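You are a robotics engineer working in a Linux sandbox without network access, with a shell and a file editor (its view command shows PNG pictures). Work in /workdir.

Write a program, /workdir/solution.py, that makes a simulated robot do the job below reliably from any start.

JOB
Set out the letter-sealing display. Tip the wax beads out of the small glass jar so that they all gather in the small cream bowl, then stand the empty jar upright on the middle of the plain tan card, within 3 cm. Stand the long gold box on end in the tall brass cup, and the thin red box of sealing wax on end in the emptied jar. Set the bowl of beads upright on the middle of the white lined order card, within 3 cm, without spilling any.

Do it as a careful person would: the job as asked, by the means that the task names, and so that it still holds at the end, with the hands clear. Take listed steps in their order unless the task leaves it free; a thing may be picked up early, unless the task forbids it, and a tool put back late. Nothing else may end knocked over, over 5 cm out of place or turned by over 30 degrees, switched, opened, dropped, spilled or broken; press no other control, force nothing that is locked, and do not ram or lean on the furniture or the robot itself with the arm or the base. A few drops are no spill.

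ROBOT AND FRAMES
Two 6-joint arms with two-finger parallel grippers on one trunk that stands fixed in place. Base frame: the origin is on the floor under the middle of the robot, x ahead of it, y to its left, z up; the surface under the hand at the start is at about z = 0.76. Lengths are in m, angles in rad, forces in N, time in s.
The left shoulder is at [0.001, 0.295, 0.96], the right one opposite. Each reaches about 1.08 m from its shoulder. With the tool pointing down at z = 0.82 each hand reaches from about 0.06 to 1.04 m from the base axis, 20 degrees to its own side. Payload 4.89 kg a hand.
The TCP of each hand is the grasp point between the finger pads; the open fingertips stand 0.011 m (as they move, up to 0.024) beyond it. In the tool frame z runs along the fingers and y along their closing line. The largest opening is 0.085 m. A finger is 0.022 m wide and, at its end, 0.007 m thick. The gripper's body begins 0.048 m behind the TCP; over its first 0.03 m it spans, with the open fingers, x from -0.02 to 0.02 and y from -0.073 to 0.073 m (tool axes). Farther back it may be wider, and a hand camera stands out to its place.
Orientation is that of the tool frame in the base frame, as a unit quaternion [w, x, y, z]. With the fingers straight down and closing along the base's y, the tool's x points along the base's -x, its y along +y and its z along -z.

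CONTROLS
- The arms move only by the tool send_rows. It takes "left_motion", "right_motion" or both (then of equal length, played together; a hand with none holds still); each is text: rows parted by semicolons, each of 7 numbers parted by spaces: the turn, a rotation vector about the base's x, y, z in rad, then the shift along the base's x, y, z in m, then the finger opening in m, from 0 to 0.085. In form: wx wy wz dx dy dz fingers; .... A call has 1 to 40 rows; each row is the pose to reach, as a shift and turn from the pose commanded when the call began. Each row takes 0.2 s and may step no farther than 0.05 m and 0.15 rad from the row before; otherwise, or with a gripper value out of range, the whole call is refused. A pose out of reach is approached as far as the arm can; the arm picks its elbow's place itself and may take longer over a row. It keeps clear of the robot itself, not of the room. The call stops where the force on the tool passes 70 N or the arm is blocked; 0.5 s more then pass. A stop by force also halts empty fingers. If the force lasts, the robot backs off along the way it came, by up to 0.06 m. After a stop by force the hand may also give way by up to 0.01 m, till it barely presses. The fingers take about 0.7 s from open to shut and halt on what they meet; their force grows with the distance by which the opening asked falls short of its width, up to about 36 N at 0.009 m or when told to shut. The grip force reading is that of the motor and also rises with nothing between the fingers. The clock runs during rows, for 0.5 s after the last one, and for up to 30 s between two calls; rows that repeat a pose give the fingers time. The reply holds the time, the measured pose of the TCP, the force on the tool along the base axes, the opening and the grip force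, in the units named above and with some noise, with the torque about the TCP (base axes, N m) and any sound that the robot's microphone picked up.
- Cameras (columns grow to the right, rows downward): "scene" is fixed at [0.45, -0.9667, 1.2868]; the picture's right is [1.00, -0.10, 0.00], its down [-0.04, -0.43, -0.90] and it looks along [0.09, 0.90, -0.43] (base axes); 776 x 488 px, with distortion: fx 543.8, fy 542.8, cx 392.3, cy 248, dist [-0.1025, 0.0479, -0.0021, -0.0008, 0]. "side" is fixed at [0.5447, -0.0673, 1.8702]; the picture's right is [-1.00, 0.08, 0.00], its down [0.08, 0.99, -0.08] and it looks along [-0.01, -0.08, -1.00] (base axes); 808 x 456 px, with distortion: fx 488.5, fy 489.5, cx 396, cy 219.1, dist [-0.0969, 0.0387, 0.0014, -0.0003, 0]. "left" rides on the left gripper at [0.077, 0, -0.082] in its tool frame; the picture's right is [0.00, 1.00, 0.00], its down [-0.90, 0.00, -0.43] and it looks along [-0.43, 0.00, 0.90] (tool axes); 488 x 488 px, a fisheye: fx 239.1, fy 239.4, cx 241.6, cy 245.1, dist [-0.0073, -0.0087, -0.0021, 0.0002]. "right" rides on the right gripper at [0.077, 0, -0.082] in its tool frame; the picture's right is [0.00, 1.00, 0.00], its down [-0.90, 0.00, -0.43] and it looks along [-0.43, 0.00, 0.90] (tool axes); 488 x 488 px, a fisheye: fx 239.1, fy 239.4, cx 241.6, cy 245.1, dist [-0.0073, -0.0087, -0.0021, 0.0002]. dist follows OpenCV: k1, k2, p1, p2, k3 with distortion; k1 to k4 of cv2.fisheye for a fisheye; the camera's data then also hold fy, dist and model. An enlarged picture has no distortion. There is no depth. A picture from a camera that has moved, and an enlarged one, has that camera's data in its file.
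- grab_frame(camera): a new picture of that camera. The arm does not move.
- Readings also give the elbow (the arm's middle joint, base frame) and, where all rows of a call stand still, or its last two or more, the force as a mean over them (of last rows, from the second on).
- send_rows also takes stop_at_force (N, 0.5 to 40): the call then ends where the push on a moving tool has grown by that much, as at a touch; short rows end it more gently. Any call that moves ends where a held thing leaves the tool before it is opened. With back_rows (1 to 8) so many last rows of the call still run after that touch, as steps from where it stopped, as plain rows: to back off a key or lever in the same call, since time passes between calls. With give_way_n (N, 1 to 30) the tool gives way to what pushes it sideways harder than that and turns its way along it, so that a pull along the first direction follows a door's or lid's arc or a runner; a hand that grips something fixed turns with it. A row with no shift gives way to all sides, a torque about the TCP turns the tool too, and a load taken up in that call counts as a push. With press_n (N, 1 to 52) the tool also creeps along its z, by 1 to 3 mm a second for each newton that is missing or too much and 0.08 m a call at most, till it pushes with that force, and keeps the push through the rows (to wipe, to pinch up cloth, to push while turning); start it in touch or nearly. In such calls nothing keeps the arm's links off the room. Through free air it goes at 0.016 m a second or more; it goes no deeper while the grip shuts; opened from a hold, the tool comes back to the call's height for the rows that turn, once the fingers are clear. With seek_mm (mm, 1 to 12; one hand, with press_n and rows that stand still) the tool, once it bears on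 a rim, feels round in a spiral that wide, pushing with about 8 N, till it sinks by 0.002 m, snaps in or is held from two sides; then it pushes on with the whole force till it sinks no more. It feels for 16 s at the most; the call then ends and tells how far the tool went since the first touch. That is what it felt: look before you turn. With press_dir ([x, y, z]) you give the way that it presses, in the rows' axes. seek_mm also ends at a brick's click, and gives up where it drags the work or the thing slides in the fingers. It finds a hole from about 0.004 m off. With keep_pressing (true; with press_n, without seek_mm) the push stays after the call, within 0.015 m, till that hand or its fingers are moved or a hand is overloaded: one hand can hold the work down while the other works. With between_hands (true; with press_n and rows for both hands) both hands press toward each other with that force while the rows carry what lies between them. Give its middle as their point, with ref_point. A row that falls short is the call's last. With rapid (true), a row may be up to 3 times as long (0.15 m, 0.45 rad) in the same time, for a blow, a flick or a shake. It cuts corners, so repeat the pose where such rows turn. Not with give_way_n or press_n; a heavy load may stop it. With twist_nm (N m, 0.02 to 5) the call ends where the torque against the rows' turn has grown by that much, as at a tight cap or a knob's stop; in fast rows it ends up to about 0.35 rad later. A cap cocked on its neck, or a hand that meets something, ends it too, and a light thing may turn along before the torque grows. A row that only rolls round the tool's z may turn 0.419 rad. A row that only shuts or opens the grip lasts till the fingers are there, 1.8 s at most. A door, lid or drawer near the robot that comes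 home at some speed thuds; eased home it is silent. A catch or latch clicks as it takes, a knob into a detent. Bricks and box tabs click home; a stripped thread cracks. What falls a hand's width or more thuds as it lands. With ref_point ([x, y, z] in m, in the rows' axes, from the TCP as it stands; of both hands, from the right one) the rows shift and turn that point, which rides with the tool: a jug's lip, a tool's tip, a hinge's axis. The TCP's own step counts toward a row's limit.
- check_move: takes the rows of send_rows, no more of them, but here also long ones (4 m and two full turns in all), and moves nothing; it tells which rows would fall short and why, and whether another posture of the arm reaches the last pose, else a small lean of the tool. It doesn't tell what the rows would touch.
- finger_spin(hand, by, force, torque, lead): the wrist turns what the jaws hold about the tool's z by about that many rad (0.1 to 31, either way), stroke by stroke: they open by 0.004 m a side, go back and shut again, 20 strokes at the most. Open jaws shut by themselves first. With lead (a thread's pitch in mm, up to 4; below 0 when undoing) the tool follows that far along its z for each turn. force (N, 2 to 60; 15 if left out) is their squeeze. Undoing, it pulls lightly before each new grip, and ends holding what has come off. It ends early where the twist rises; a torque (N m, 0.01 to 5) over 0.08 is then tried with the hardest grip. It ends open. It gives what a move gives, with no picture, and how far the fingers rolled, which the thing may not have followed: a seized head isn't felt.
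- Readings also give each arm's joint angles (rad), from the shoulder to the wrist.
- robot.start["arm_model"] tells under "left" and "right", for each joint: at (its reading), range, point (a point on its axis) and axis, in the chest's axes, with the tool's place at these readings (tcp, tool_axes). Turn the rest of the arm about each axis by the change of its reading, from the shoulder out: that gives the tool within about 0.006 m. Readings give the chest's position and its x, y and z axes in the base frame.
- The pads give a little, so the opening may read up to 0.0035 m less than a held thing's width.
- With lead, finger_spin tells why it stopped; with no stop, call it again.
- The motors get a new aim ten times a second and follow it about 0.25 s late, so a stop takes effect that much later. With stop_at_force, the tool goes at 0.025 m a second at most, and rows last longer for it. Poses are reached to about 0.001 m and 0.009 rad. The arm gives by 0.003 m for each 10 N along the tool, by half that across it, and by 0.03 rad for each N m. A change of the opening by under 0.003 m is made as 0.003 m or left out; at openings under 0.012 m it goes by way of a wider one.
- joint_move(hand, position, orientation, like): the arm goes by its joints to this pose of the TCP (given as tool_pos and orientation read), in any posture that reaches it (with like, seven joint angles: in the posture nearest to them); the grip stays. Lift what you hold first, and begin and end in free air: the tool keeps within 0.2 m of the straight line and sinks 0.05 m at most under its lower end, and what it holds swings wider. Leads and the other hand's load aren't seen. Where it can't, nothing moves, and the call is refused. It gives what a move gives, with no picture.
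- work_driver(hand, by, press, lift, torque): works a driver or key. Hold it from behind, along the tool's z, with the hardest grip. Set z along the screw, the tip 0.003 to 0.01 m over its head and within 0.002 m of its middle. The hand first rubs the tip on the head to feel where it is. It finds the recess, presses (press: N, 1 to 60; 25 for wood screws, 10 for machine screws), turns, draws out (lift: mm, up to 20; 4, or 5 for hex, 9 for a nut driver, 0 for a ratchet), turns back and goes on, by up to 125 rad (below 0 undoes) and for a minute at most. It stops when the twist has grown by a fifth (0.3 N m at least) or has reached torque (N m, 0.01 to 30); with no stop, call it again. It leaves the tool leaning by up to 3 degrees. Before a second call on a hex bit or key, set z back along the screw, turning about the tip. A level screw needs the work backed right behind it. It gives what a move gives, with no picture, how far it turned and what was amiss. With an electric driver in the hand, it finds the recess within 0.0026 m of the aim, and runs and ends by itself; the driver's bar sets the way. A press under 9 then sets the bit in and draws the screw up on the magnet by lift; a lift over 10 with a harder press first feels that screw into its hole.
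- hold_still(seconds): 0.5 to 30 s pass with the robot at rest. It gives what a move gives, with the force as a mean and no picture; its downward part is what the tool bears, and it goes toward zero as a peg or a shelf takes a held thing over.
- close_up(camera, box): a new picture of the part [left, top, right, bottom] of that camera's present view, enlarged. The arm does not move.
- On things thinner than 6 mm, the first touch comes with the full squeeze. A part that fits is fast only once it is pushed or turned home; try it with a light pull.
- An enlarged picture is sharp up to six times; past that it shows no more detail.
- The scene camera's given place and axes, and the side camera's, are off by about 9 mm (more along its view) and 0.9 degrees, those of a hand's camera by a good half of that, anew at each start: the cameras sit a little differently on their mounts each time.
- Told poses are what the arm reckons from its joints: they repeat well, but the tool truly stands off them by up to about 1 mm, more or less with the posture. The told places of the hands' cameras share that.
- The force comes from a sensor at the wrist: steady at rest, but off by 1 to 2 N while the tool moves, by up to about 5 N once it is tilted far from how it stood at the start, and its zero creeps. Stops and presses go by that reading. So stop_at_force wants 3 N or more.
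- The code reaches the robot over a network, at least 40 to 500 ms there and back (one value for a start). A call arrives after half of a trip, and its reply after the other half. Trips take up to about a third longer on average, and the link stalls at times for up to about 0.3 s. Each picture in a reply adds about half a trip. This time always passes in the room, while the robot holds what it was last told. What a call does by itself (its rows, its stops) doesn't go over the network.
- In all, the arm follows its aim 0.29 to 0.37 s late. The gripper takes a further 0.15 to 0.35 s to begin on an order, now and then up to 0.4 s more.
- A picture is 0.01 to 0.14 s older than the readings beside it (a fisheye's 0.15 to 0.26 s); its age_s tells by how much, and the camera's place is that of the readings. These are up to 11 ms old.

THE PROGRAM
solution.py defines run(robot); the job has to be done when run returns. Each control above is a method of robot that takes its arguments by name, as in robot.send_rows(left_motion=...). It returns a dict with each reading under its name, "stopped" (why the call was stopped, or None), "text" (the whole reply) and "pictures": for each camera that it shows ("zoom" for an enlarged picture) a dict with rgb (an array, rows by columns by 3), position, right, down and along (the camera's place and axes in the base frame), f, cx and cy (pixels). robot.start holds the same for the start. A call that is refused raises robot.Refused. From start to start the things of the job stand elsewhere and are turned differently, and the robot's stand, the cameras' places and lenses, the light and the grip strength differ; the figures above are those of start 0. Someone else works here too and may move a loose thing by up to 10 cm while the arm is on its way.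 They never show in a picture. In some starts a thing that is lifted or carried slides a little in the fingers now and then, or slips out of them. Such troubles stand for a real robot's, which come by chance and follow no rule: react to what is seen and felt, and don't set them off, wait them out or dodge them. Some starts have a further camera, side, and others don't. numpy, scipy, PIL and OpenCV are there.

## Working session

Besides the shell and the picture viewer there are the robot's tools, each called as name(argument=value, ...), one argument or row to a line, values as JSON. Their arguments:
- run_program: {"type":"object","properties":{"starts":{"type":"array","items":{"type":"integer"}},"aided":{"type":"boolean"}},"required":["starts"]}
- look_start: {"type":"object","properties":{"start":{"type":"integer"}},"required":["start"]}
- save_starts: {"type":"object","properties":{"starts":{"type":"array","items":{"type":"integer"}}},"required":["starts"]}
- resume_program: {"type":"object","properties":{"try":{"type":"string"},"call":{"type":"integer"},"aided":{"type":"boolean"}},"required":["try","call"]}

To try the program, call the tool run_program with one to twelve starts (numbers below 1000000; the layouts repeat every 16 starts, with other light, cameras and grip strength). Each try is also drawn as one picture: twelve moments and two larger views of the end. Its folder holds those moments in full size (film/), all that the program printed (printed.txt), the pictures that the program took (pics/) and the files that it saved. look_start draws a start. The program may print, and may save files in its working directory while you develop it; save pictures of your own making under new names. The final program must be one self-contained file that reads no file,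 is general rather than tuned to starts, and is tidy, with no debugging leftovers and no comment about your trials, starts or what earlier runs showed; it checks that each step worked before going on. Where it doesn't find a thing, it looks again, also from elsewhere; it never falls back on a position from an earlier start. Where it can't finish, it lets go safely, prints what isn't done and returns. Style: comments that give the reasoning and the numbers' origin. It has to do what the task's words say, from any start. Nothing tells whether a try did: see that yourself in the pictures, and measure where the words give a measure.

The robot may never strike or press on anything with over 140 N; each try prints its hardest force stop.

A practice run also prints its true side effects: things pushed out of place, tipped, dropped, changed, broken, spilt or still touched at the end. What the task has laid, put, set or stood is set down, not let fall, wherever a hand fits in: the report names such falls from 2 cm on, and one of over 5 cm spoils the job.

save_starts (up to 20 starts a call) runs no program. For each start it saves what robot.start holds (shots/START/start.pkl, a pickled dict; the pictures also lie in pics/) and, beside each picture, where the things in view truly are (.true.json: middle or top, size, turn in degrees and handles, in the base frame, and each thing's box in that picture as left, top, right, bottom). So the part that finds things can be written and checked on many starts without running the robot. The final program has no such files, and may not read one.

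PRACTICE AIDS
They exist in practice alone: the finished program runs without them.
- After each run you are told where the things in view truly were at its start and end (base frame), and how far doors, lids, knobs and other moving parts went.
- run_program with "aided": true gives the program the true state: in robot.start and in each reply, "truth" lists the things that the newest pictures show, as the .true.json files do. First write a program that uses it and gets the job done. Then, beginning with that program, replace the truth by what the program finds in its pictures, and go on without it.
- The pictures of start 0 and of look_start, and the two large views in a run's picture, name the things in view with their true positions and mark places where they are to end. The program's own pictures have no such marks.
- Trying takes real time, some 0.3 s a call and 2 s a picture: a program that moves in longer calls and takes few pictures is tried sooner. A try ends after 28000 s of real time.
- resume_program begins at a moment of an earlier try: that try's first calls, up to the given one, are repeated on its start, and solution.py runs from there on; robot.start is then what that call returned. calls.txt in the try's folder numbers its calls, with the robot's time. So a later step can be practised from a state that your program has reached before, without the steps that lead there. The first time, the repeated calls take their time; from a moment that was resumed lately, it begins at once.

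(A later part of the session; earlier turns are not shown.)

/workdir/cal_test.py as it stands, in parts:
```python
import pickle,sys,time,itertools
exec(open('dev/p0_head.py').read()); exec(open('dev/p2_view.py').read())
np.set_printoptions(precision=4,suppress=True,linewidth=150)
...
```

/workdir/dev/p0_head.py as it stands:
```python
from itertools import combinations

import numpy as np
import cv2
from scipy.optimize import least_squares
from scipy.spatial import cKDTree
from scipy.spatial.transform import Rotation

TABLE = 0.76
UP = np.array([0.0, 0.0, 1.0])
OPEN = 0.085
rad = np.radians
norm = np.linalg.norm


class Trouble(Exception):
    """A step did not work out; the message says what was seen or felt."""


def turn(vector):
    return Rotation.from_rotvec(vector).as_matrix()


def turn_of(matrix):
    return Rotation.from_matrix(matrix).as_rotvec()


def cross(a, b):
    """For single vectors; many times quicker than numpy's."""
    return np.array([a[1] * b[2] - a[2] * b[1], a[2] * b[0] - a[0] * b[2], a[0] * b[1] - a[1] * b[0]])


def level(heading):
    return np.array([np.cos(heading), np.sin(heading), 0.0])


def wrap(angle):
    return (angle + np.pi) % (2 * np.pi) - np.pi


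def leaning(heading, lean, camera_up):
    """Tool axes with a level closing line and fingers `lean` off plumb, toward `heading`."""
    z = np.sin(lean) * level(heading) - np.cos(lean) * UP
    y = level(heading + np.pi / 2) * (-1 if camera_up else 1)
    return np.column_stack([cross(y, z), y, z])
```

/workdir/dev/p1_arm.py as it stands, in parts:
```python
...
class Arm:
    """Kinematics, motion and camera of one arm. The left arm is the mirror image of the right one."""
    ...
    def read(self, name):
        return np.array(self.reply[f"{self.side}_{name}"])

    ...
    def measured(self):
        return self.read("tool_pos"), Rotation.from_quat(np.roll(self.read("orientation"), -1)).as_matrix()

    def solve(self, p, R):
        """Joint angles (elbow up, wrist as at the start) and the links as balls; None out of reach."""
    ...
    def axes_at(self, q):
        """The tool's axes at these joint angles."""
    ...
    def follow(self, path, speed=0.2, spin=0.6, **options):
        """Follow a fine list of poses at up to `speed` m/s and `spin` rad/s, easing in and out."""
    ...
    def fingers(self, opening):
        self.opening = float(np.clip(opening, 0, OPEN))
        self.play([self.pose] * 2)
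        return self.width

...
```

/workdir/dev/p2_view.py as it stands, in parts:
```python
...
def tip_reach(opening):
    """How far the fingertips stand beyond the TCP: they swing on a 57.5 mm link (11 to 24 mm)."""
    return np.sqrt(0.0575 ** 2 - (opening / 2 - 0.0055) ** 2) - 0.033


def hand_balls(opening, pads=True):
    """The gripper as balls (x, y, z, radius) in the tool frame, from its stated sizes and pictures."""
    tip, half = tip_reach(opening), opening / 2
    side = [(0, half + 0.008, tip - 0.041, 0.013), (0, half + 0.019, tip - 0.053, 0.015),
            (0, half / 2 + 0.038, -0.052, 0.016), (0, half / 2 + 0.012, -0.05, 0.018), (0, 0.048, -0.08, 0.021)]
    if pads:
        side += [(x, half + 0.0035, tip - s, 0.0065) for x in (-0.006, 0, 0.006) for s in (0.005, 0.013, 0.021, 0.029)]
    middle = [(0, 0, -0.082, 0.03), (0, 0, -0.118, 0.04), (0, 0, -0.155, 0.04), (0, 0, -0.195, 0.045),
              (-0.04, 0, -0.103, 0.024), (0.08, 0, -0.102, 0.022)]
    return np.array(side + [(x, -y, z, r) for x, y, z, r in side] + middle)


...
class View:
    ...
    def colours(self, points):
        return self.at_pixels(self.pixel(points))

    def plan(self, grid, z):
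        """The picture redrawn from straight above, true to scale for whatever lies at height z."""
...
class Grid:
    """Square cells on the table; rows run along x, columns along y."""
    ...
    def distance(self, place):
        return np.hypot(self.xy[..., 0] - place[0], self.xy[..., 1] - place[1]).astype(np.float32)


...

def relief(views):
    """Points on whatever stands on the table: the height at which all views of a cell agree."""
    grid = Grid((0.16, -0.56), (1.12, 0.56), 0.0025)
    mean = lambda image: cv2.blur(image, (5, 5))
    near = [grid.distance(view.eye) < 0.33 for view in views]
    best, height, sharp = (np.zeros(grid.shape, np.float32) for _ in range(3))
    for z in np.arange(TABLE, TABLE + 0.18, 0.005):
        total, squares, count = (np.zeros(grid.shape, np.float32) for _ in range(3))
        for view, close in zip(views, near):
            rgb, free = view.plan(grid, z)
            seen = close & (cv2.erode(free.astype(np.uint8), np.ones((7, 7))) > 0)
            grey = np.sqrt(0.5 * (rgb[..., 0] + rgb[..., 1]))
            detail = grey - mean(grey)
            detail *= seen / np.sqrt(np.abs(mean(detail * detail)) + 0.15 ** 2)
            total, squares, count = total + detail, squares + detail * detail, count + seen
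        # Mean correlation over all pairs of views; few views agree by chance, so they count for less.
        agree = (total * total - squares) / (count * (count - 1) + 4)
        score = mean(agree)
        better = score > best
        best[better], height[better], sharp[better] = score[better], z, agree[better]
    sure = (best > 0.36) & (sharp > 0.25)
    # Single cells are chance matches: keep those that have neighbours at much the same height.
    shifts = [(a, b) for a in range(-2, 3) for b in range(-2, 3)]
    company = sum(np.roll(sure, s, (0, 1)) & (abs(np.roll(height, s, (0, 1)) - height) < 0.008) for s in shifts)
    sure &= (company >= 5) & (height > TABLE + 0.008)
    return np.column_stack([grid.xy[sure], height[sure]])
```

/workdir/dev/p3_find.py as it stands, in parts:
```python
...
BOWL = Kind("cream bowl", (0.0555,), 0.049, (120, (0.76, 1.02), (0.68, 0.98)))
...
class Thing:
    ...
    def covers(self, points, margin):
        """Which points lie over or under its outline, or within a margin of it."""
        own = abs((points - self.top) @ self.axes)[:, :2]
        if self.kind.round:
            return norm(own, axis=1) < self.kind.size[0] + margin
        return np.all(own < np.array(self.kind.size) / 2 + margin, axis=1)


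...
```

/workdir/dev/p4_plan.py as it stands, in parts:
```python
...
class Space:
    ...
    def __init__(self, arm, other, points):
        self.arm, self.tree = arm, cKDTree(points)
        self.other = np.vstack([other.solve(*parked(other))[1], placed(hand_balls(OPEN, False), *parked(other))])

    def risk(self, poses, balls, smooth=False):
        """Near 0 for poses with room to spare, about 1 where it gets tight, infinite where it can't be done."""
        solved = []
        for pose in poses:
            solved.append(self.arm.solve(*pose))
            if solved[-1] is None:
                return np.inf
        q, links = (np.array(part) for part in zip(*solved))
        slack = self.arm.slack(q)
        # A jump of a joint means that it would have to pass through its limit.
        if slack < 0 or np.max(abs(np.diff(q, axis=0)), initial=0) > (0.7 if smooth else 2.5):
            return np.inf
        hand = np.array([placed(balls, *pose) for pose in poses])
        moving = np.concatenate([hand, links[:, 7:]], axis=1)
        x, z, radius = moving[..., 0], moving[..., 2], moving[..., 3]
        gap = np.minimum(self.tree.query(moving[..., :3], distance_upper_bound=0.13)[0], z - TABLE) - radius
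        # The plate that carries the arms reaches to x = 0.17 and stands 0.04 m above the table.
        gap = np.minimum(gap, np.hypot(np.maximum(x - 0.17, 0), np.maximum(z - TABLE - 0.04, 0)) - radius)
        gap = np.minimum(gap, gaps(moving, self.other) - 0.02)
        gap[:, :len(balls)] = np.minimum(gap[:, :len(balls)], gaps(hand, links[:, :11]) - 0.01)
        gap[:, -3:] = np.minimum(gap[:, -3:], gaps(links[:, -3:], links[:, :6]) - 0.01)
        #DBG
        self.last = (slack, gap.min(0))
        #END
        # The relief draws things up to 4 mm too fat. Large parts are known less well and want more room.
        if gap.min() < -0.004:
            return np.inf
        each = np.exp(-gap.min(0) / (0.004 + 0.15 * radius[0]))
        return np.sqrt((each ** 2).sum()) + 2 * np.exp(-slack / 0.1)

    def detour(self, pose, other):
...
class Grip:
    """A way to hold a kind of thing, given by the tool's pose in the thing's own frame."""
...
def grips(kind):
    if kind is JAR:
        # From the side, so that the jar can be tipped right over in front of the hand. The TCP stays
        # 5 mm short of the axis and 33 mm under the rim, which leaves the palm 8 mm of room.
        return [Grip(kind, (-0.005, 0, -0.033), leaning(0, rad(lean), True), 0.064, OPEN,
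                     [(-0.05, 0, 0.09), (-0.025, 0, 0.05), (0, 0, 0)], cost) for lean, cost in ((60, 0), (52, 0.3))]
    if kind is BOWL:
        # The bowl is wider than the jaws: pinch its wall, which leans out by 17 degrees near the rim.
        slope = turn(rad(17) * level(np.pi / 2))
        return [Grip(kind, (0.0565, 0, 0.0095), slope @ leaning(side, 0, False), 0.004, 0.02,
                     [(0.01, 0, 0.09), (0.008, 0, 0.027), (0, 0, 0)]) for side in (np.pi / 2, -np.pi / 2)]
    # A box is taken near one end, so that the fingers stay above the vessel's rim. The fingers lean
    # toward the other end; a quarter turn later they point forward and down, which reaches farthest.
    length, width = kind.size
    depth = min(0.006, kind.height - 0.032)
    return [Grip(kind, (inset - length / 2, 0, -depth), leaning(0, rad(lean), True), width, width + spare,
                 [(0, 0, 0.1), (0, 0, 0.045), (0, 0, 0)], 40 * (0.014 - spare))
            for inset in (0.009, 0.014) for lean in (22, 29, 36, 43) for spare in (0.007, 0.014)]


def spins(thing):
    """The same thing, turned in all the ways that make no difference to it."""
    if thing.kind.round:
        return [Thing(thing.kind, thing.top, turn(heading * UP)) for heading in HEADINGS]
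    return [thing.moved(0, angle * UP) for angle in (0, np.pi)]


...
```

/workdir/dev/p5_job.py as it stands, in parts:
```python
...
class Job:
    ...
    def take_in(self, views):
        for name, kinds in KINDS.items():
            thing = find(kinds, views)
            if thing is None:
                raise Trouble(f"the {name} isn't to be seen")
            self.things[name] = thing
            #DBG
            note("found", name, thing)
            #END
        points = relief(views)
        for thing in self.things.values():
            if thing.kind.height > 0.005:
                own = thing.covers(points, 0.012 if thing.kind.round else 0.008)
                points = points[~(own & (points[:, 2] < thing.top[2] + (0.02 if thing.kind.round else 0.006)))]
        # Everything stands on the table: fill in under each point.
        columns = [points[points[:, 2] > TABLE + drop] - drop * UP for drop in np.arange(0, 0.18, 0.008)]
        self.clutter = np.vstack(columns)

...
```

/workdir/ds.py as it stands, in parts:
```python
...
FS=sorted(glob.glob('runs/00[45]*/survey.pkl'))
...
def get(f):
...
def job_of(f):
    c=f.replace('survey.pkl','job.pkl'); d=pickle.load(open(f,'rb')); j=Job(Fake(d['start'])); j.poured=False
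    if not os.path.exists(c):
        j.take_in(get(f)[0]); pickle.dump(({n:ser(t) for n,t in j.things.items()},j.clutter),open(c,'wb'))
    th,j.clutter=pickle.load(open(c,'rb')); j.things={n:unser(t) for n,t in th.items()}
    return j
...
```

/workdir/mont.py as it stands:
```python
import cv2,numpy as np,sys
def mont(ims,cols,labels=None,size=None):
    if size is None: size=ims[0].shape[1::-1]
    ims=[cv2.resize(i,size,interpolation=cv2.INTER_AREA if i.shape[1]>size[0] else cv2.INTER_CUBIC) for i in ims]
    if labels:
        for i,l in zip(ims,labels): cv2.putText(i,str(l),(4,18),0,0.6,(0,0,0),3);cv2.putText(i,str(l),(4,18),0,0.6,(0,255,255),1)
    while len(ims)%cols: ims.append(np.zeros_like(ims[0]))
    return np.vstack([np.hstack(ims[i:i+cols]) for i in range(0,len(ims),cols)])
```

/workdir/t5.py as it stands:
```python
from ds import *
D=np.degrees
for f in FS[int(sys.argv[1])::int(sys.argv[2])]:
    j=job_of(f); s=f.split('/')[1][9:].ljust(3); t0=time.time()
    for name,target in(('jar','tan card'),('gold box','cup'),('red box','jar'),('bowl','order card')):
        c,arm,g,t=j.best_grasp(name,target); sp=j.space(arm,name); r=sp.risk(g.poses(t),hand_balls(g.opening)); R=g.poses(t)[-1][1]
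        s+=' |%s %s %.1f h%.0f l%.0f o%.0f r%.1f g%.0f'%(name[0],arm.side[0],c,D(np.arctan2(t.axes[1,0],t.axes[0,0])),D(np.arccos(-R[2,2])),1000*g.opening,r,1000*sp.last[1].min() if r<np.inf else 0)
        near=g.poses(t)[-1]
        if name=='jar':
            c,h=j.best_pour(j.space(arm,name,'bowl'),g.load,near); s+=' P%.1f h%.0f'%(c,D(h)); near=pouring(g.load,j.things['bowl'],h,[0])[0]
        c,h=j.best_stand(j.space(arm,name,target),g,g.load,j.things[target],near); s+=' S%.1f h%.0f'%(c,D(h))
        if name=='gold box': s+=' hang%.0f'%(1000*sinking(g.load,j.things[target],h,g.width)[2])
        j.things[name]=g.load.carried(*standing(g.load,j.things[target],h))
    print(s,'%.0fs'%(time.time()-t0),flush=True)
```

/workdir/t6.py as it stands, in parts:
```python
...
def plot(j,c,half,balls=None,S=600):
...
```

View /workdir/v/a.png

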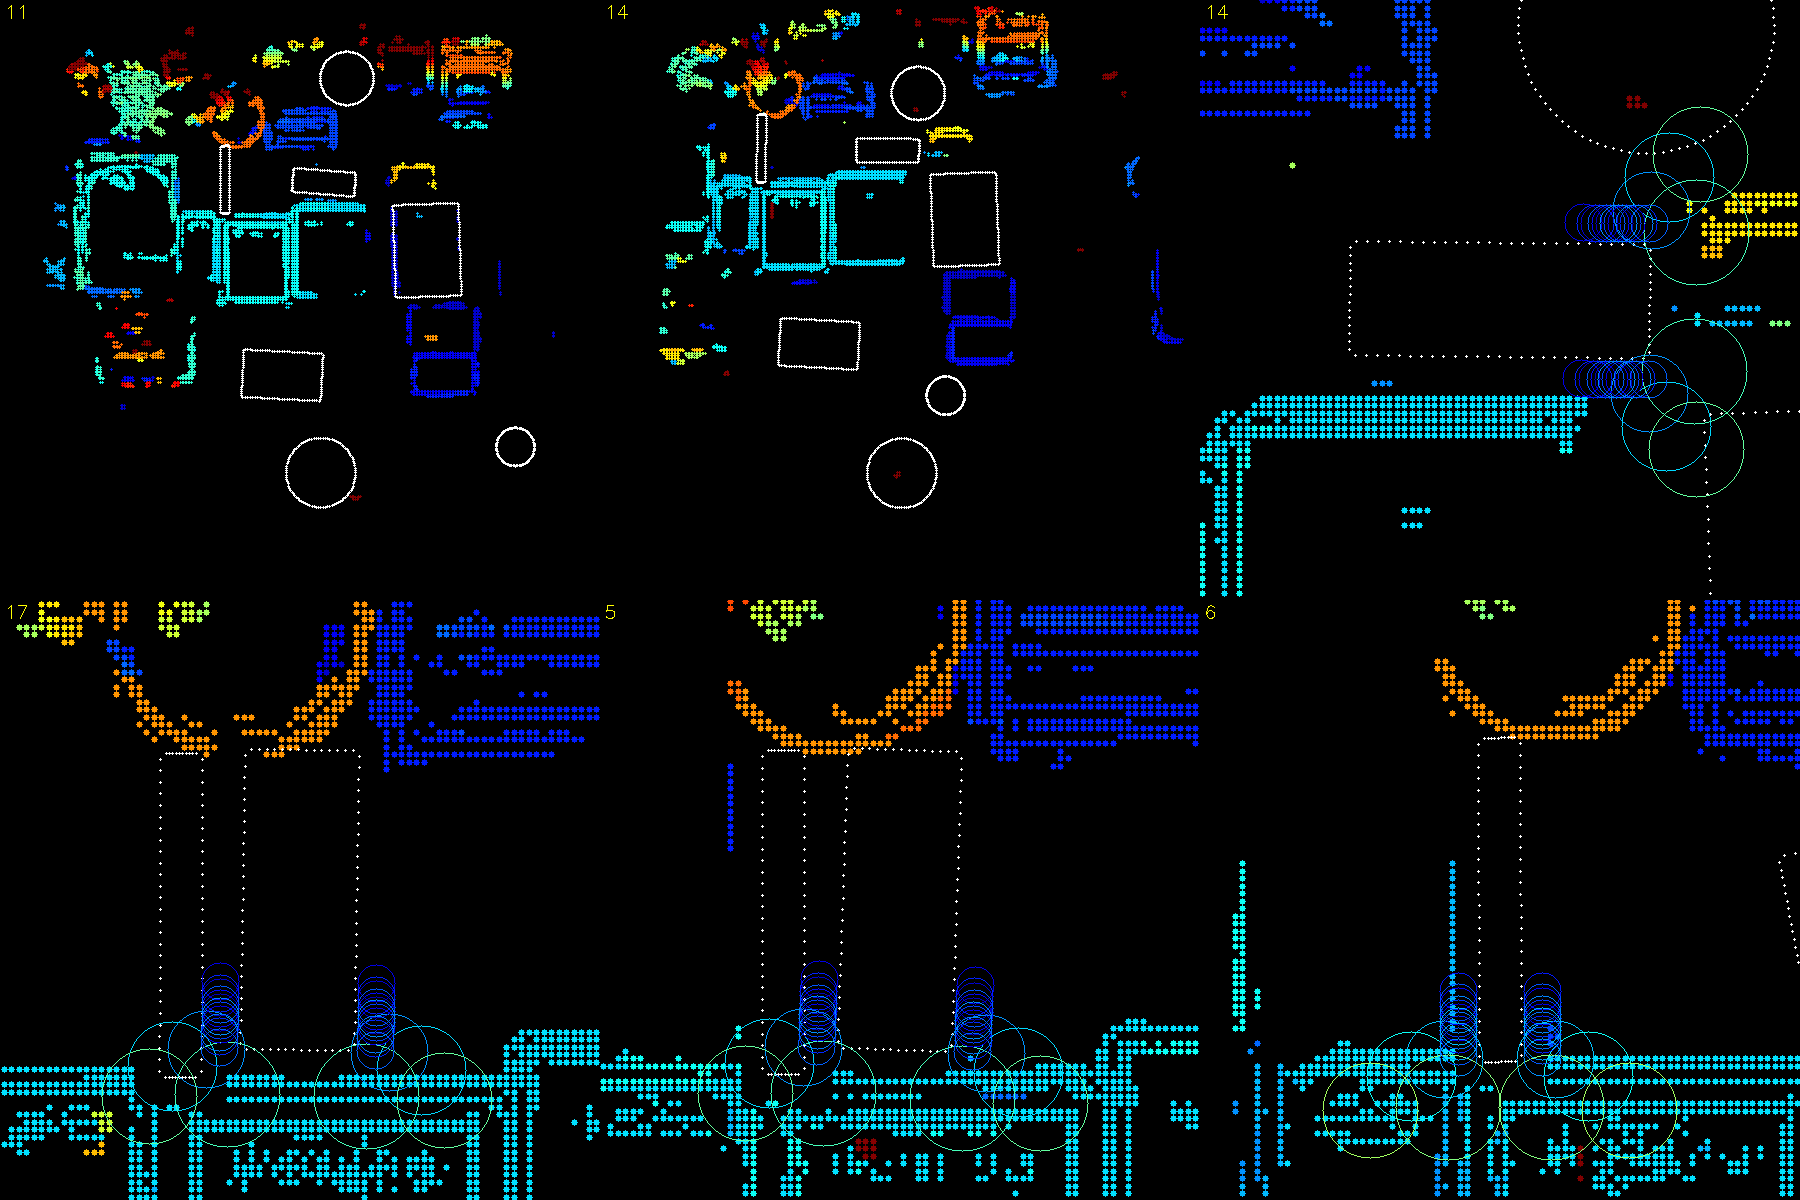

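```bash
cd /workdir && python - <<'E'
s=open('dev/p2_view.py').read()
a=s.index("def relief(views):")
s=s[:a]+'''def relief(views):
    """Points on whatever stands on the table: the height at which all views of a cell agree."""
    grid = Grid((0.16, -0.56), (1.12, 0.56), 0.0025)
    heights = np.arange(TABLE, TABLE + 0.18, 0.005)
    mean = lambda image: cv2.blur(image, (5, 5))
    near = [grid.distance(view.eye) < 0.33 for view in views]
    agree = []
    for z in heights:
        total, squares, count = (np.zeros(grid.shape, np.float32) for _ in range(3))
        for view, close in zip(views, near):
            rgb, free = view.plan(grid, z)
            seen = close & (cv2.erode(free.astype(np.uint8), np.ones((7, 7))) > 0)
            grey = np.sqrt(0.5 * (rgb[..., 0] + rgb[..., 1]))
            detail = grey - mean(grey)
            detail *= seen / np.sqrt(np.abs(mean(detail * detail)) + 0.15 ** 2)
            total, squares, count = total + detail, squares + detail * detail, count + seen
        # Mean correlation over all pairs of views; few views agree by chance, so they count for less.
        agree.append((total * total - squares) / (count * (count - 1) + 4))
    scores = np.array([mean(layer) for layer in agree])
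    layer, best = scores.argmax(0), scores.max(0)
    sure = (best > THR) & (np.take_along_axis(np.array(agree), layer[None], 0)[0] > 0.8 * THR) & (layer >= 2)
    # A ghost is made of edges that lie elsewhere: along its lines of sight there is a better match.
    points = np.column_stack([grid.xy[sure], heights[layer[sure]]])
    votes, voters = 0, 0
    for view, close in zip(views, near):
        along = (heights[:, None] - view.eye[2]) / (points[:, 2] - view.eye[2])
        cells = (view.eye[:2] + along[..., None] * (points[:, :2] - view.eye[:2]) - grid.xy[0, 0]) / grid.cell
        rows, columns = np.clip(np.rint(cells).astype(int), 0, np.array(grid.shape) - 1).T
        rival = scores[np.arange(len(heights)), rows, columns].max(1)
        voter = close[sure] & view.colours(points[None])[1][0]
        votes, voters = votes + (voter & (rival < best[sure] + MARG)), voters + voter
    sure[sure] = (votes >= 3) & (votes > SHARE * voters)
    # Single cells are chance matches: keep those that have neighbours at much the same height.
    shifts = [(a, b) for a in range(-3, 4) for b in range(-3, 4)]
    sure &= sum(np.roll(sure, s, (0, 1)) & (abs(np.roll(layer, s, (0, 1)) - layer) <= 1) for s in shifts) >= COMP
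    return np.column_stack([grid.xy[sure], heights[layer[sure]]])
'''
s=s.replace('''    side = [(0, half + 0.008, tip - 0.041, 0.013), (0, half + 0.019, tip - 0.053, 0.015),
            (0, half / 2 + 0.038, -0.052, 0.016), (0, half / 2 + 0.012, -0.05, 0.018), (0, 0.048, -0.08, 0.021)]
    if pads:
        side += [(x, half + 0.0035, tip - s, 0.0065) for x in (-0.006, 0, 0.006) for s in (0.005, 0.013, 0.021, 0.029)]
''','''    side = [(x, half + 0.0035, tip - s, 0.0035) for x in (-0.0075, 0, 0.0075) for s in np.arange(0.0035, 0.035, 0.007)]
    side += [(x, half + y, tip - s, 0.006) for x in (-0.0075, 0, 0.0075)
             for y, s in ((0.006, 0.038), (0.006, 0.046), (0.015, 0.044), (0.0245, 0.051))]
    side += [(0, half / 2 + 0.038, -0.052, 0.015), (0, half / 2 + 0.012, -0.05, 0.018), (0, 0.048, -0.08, 0.021)]
''').replace("def hand_balls(opening, pads=True):","def hand_balls(opening):")
open('dev/p2_view.py','w').write(s)
s=open('dev/p4_plan.py').read()
s=s.replace("hand_balls(OPEN, False)","hand_balls(OPEN)[-12:]")
a=s.index("    length, width = kind.size\n"); b=s.index("def spins")
s=s[:a]+'''    length, width = kind.size
    found = []
    for inset, lean, spare, bite in product((0.008, 0.014, 0.02), rad([22, 29, 36, 43]), (0.007, 0.014),
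                                            {min(bite, kind.height - 0.002) for bite in (0.02, 0.024, 0.028)}):
        # bite is how far the pads' lowest corners reach down the box's sides.
        over = tip_reach(width) * np.cos(lean) + 0.011 * np.sin(lean) - bite
        found.append(Grip(kind, (inset - length / 2, 0, over), leaning(0, lean, True), width, width + spare,
                          [(0, 0, 0.1), (0, 0, 0.045), (0, 0, 0)], 40 * (0.014 - spare) + 60 * (0.028 - bite)))
    return found


'''+s[b:]
open('dev/p4_plan.py','w').write(s)
s=open('dev/p0_head.py').read()
s=s.replace("import combinations","import combinations, product")
open('dev/p0_head.py','w').write(s)
E
cat > t7.py <<'E'
from ds import *
import ds
from t6 import plot
ims=[];lab=[]
for n in sys.argv[1].split(','):
  f=[f for f in FS if f.split('/')[1][9:]==n][0]; j=job_of(f); vs=get(f)[0]
  for par in eval(sys.argv[2]):
    ds.THR,ds.MARG,ds.SHARE,ds.COMP=par; j.clutter=relief(vs); ims.append(plot(j,np.array([.66,0.05]),.44)); lab.append(n+str(par))
cv2.imwrite('v/a.png',mont(ims,3,lab))
E
time python t7.py 14,11,6 "[(.36,.03,.5,6),(.25,.03,.5,7),(.2,.01,.4,7)]"
```

```text
real	2m16.661s
user	2m21.613s
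sys	0m2.351s
```

View /workdir/v/a.png

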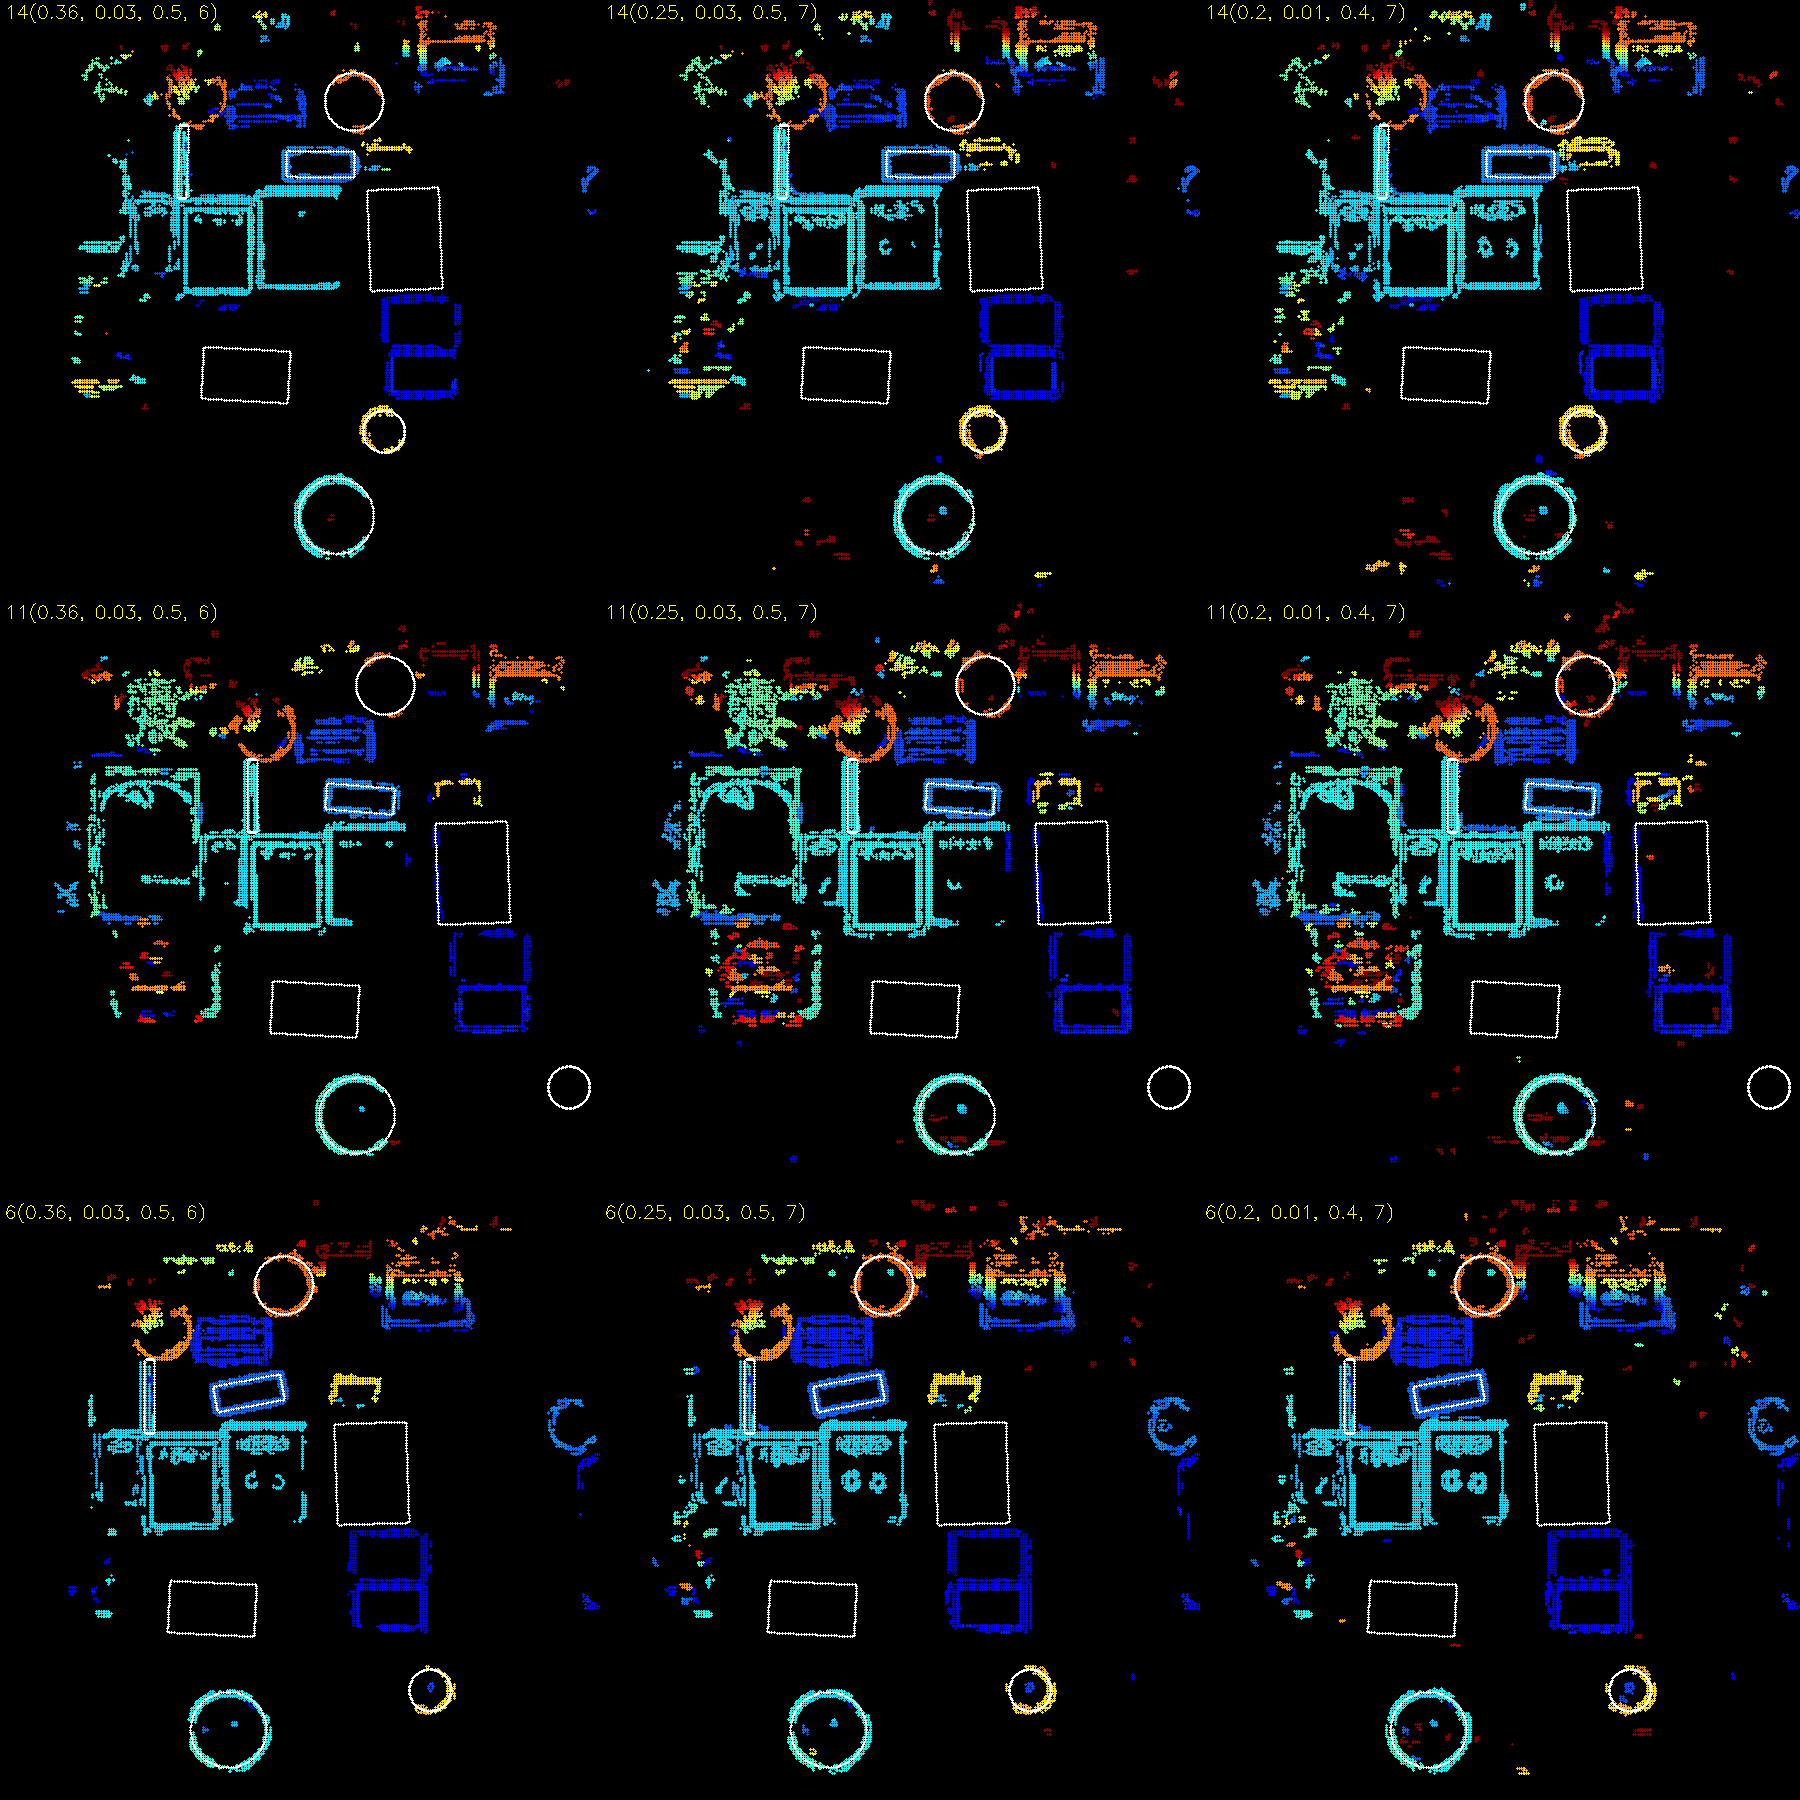

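```bash
cd /workdir && python - <<'E'
s=open('dev/p2_view.py').read()
s=s.replace("(count * (count - 1) + 4))\n    scores","(count * (count - 1) + 10))\n    scores")
s=s.replace('''    sure = (best > THR) & (np.take_along_axis(np.array(agree), layer[None], 0)[0] > 0.8 * THR) & (layer >= 2)
''','''    # Near the cameras the views overlap less and chance matches are more common.
    least = np.interp(heights[layer], (TABLE + 0.11, TABLE + 0.17), (0.23, 0.36))
    sure = (best > least) & (np.take_along_axis(np.array(agree), layer[None], 0)[0] > least) & (layer >= 2)
''').replace("MARG","0.03").replace("(votes > SHARE * voters)","(2 * votes > voters)").replace(">= COMP\n",""">= 7
    # So are specks of under a square centimetre that stand all alone.
    sure &= cv2.boxFilter(sure.astype(np.float32), -1, (25, 25), normalize=False) >= 24
""")
open('dev/p2_view.py','w').write(s)
s=open('dev/p5_job.py').read()
s=s.replace('''                points = points[~(own & (points[:, 2] < thing.top[2] + (0.02 if thing.kind.round else 0.006)))]
''','''                points = points[~(own & (points[:, 2] < thing.top[2] + (0.02 if thing.kind.round else 0.008)))]
                points = points[~thing.covers(points, 0.01 if thing.kind is BOWL else -0.003)]
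''')
open('dev/p5_job.py','w').write(s)
s=open('dev/p4_plan.py').read()
s=s.replace('''        return np.sqrt((each ** 2).sum()) + 2 * np.exp(-slack / 0.1)
''','''        # Clear plastic hardly shows in the relief, so keep the body well away from whatever does.
        wide = np.exp(-gap[:, radius[0] > 0.01].min() / 0.025)
        return norm(each) + wide + 2 * np.exp(-slack / 0.1)
''').replace("distance_upper_bound=0.13","distance_upper_bound=0.15")
open('dev/p4_plan.py','w').write(s)
s=open('dev/p5_job.py').read()
open('dev/p5_job.py','w').write(s)
E
rm runs/00[45]*/job.pkl; export OMP_NUM_THREADS=1; time (python t5.py 0 2 > v/o0.txt 2>&1 & python t5.py 1 2 > v/o1.txt 2>&1; wait); cat v/o0.txt v/o1.txt
cat > t7.py <<'E'
from ds import *
from t6 import plot
ims=[];lab=[]
for f in FS[:12]:
    j=job_of(f); ims.append(plot(j,np.array([.66,0.05]),.46,S=440)); lab.append(f.split('/')[1][9:])
cv2.imwrite('v/a.png',mont(ims,4,lab))
E
python t7.py
```

```text
0   |j r 0.8 h156 l60 o85 r0.2 g38 P0.3 h108 S0.5 h132 |g r 4.0 h-2 l29 o52 r1.3 g5 S2.3 h192 hang22 |r r 1.2 h97 l22 o28 r0.7 g9 S0.5 h120 |b r 0.2 h-24 l17 o20 r0.0 g31 S0.2 h276 9s
3   |j r 0.8 h168 l60 o85 r0.2 g38 P0.3 h108 S0.4 h120 |g r 4.5 h96 l29 o52 r2.8 g-0 S1.2 h240 hang10 |r r 2.5 h0 l22 o28 r1.3 g3 S0.9 h300 |b r 0.2 h-48 l17 o20 r0.1 g31 S0.2 h276 11s
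11  |j l 3.3 h-156 l60 o85 r0.5 g26 P2.5 h156 S0.4 h84 |g l 3.5 h-94 l36 o45 r2.2 g2 S0.8 h156 hang7 |r r 2.2 h0 l22 o28 r0.9 g6 S0.8 h312 |b r 0.3 h-24 l17 o20 r0.1 g31 S0.1 h276 11s
14  |j r 0.7 h-132 l60 o85 r0.2 g27 P0.3 h264 S0.3 h300 |g l 4.7 h-91 l29 o45 r2.9 g-1 S1.1 h108 hang10 |r r 3.1 h0 l43 o28 r1.5 g3 S1.0 h288 |b r 0.2 h-60 l17 o20 r0.0 g31 S0.1 h252 12s
17  |j r 1.0 h120 l60 o85 r0.2 g38 P0.5 h96 S0.4 h108 |g r 6.9 h-2 l29 o45 r4.2 g-3 S2.0 h192 hang16 |r r 1.9 h-0 l22 o28 r1.0 g5 S0.9 h252 |b r 0.2 h-84 l17 o20 r0.0 g31 S0.1 h240 11s
5   |j l 0.7 h-168 l60 o85 r0.2 g38 P0.4 h252 S0.4 h108 |g r 7.5 h-2 l29 o45 r4.9 g-4 S1.8 h192 hang16 |r r 4.3 h0 l43 o28 r2.8 g-1 S1.0 h288 |b r 0.2 h-72 l17 o20 r0.0 g31 S0.1 h252 10s
7   |j l 0.8 h180 l60 o85 r0.2 g38 P0.4 h108 S0.3 h108 |g r 8.2 h-2 l36 o45 r6.1 g-4 S1.3 h180 hang13 |r r 2.0 h1 l22 o28 r1.1 g4 S0.9 h252 |b r 0.2 h-72 l17 o20 r0.0 g31 S0.1 h252 13s
2   |j r 0.7 h108 l60 o85 r0.2 g38 P0.2 h120 S0.4 h132 |g r 6.6 h-2 l29 o45 r4.1 g-3 S1.8 h192 hang16 |r r 1.8 h0 l22 o28 r0.9 g7 S0.9 h252 |b r 0.2 h-60 l17 o20 r0.1 g31 S0.1 h264 10s
10  |j r 0.7 h132 l60 o85 r0.2 g38 P0.3 h96 S0.4 h132 |g r 3.4 h88 l29 o52 r1.7 g2 S1.2 h168 hang10 |r r 2.4 h-0 l22 o28 r1.5 g3 S0.8 h300 |b r 0.2 h-84 l17 o20 r0.1 g31 S0.1 h252 11s
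13  |j r 1.4 h180 l60 o85 r0.8 g14 P0.3 h108 S0.5 h132 |g r 6.4 h-1 l29 o45 r3.7 g-2 S1.9 h180 hang16 |r r 2.2 h-0 l29 o28 r1.0 g6 S0.9 h288 |b r 0.2 h-72 l17 o20 r0.1 g31 S0.1 h264 13s
15  |j l 1.0 h-144 l60 o85 r0.3 g32 P0.5 h252 S0.4 h96 |g r 3.9 h-2 l29 o52 r1.2 g5 S2.2 h192 hang22 |r r 1.9 h86 l22 o21 r1.1 g8 S0.5 h120 |b r 0.2 h-60 l17 o20 r0.0 g31 S0.1 h252 11s
4   |j r 0.7 h132 l60 o85 r0.2 g37 P0.2 h120 S0.5 h120 |g r 6.7 h-2 l29 o45 r3.6 g-2 S2.4 h192 hang22 |r r 2.1 h-0 l29 o28 r1.0 g5 S0.9 h264 |b r 0.2 h-48 l17 o20 r0.1 g31 S0.1 h276 12s
6   |j l 0.9 h-156 l60 o85 r0.4 g28 P0.4 h252 S0.4 h108 |g r 4.1 h101 l22 o52 r1.4 g8 S2.3 h192 hang12 |r r 2.7 h0 l43 o28 r1.2 g5 S1.0 h288 |b r 0.1 h-72 l17 o20 r0.0 g31 S0.1 h252 8s
9   |j r 0.7 h108 l60 o85 r0.2 g38 P0.2 h108 S0.4 h120 |g r 7.3 h-2 l29 o45 r4.3 g-4 S2.2 h192 hang22 |r r 2.5 h-0 l29 o28 r1.0 g4 S1.0 h264 |b r 0.2 h-72 l17 o20 r0.0 g31 S0.1 h252 11s
Still running in the background as job /tmp/bash_jobs.1000/3176ff1ea941 (pid 2015).
real	3m3.834s
user	6m2.511s
sys	0m1.062s
```

View /workdir/v/a.png

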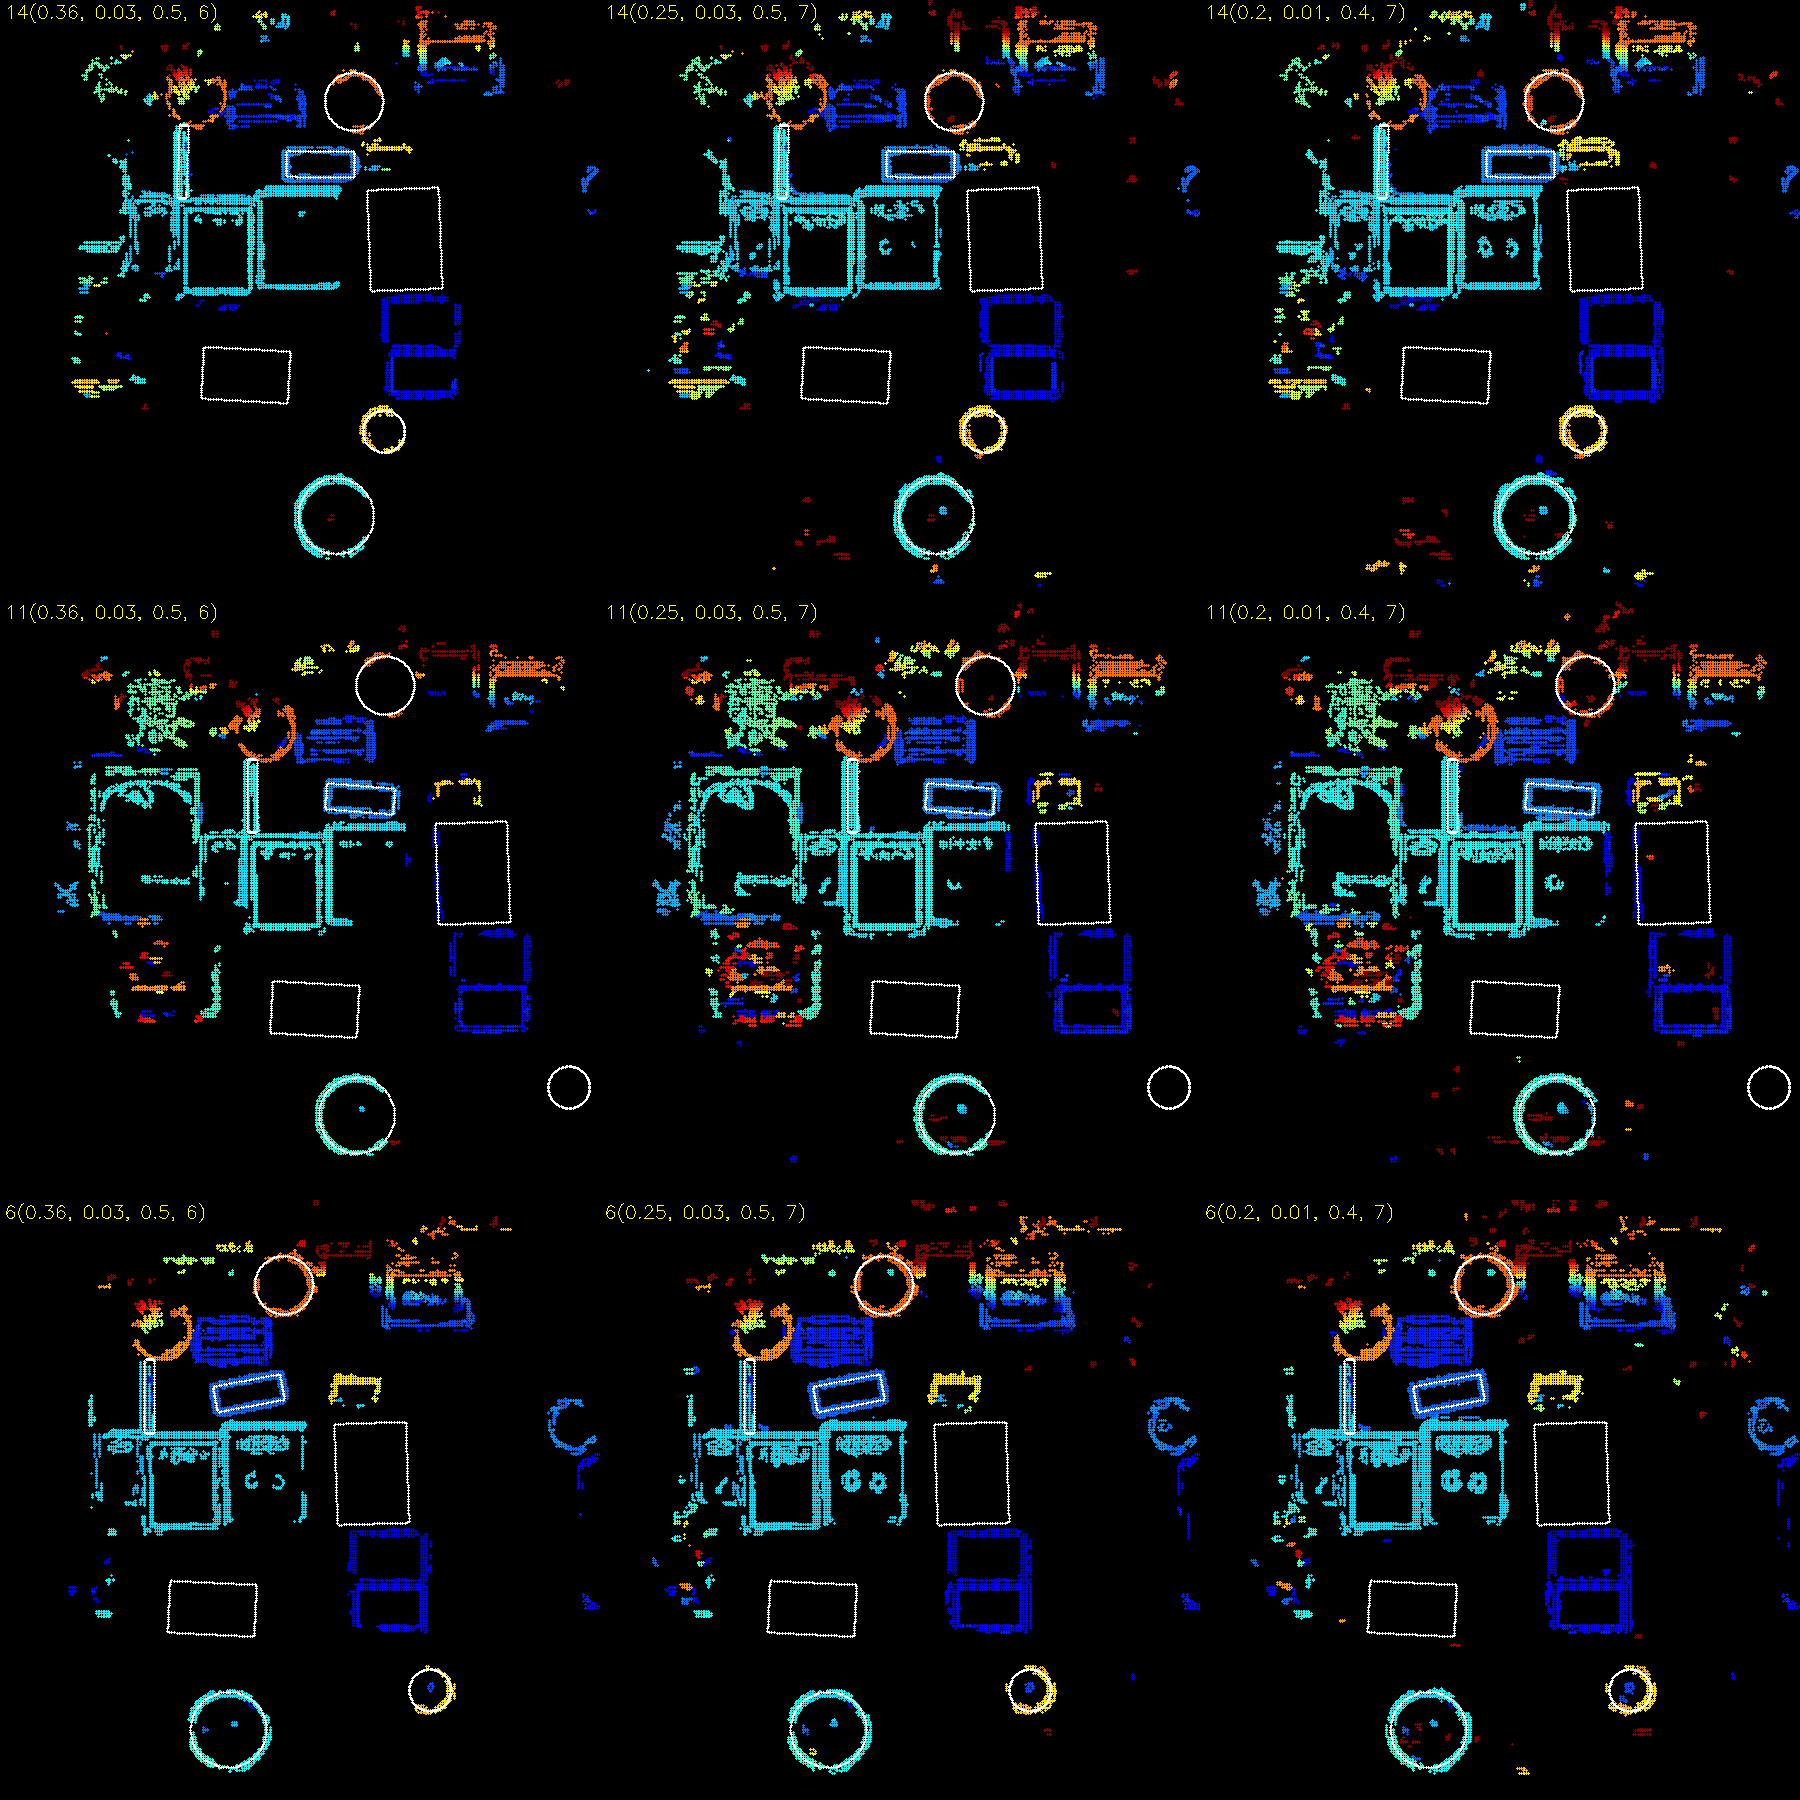

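```bash
cd /workdir && kill -- -$(cat /tmp/bash_jobs.1000/3176ff1ea941/pid); sed -i 's/    col=lambda z:.*/    LUT=cv2.applyColorMap(np.arange(256,dtype=np.uint8)[None],cv2.COLORMAP_JET)[0].tolist(); col=lambda z:LUT[int(min(max((z-.76)\/.13*255,0),255))]/' t6.py && timeout 200 python t7.py; cat dev/p0_head.py dev/p2_view.py dev/p3_find.py dev/p1_arm.py > solution.py; cat >> solution.py <<'E'
import pickle
def run(robot):
    a=Arm(robot,'right'); sc=robot.start['pictures']['scene']; eye=np.array(sc['position'])
    p=np.array([.5,-.5,1.0]); d=(p-eye)/norm(p-eye); out=[]
    y=cross(UP,d); y/=norm(y)
    z=cross(d,y); z*=-np.sign(z[2]); x=d; R=np.column_stack([x,cross(z,x),z])
    R2=R@turn([0,0,np.pi/2])
    for RR in (R,R2):
        q0,q1=a.solve(a.p,a.R)[0],a.solve(p,RR)[0]; print(q1)
        print(a.follow([(a.p+s*(p-a.p),a.axes_at(q0+s*(q1-q0))) for s in np.linspace(0,1,12)[1:]]))
        print(a.fingers(.045)); robot.hold_still(seconds=1)
        c=(p-.03*z-eye); u=sc['cx']+sc['f']*(c@sc['right'])/(c@sc['along']); v=sc['cy']+sc['f']*(c@sc['down'])/(c@sc['along'])
        out.append((robot.close_up(camera='scene',box=[int(u-85),int(v-70),int(u+85),int(v+70)])['pictures']['zoom'],a.measured(),a.width))
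    pickle.dump(out,open('fing.pkl','wb'))
E
```

```text
(no output)
```

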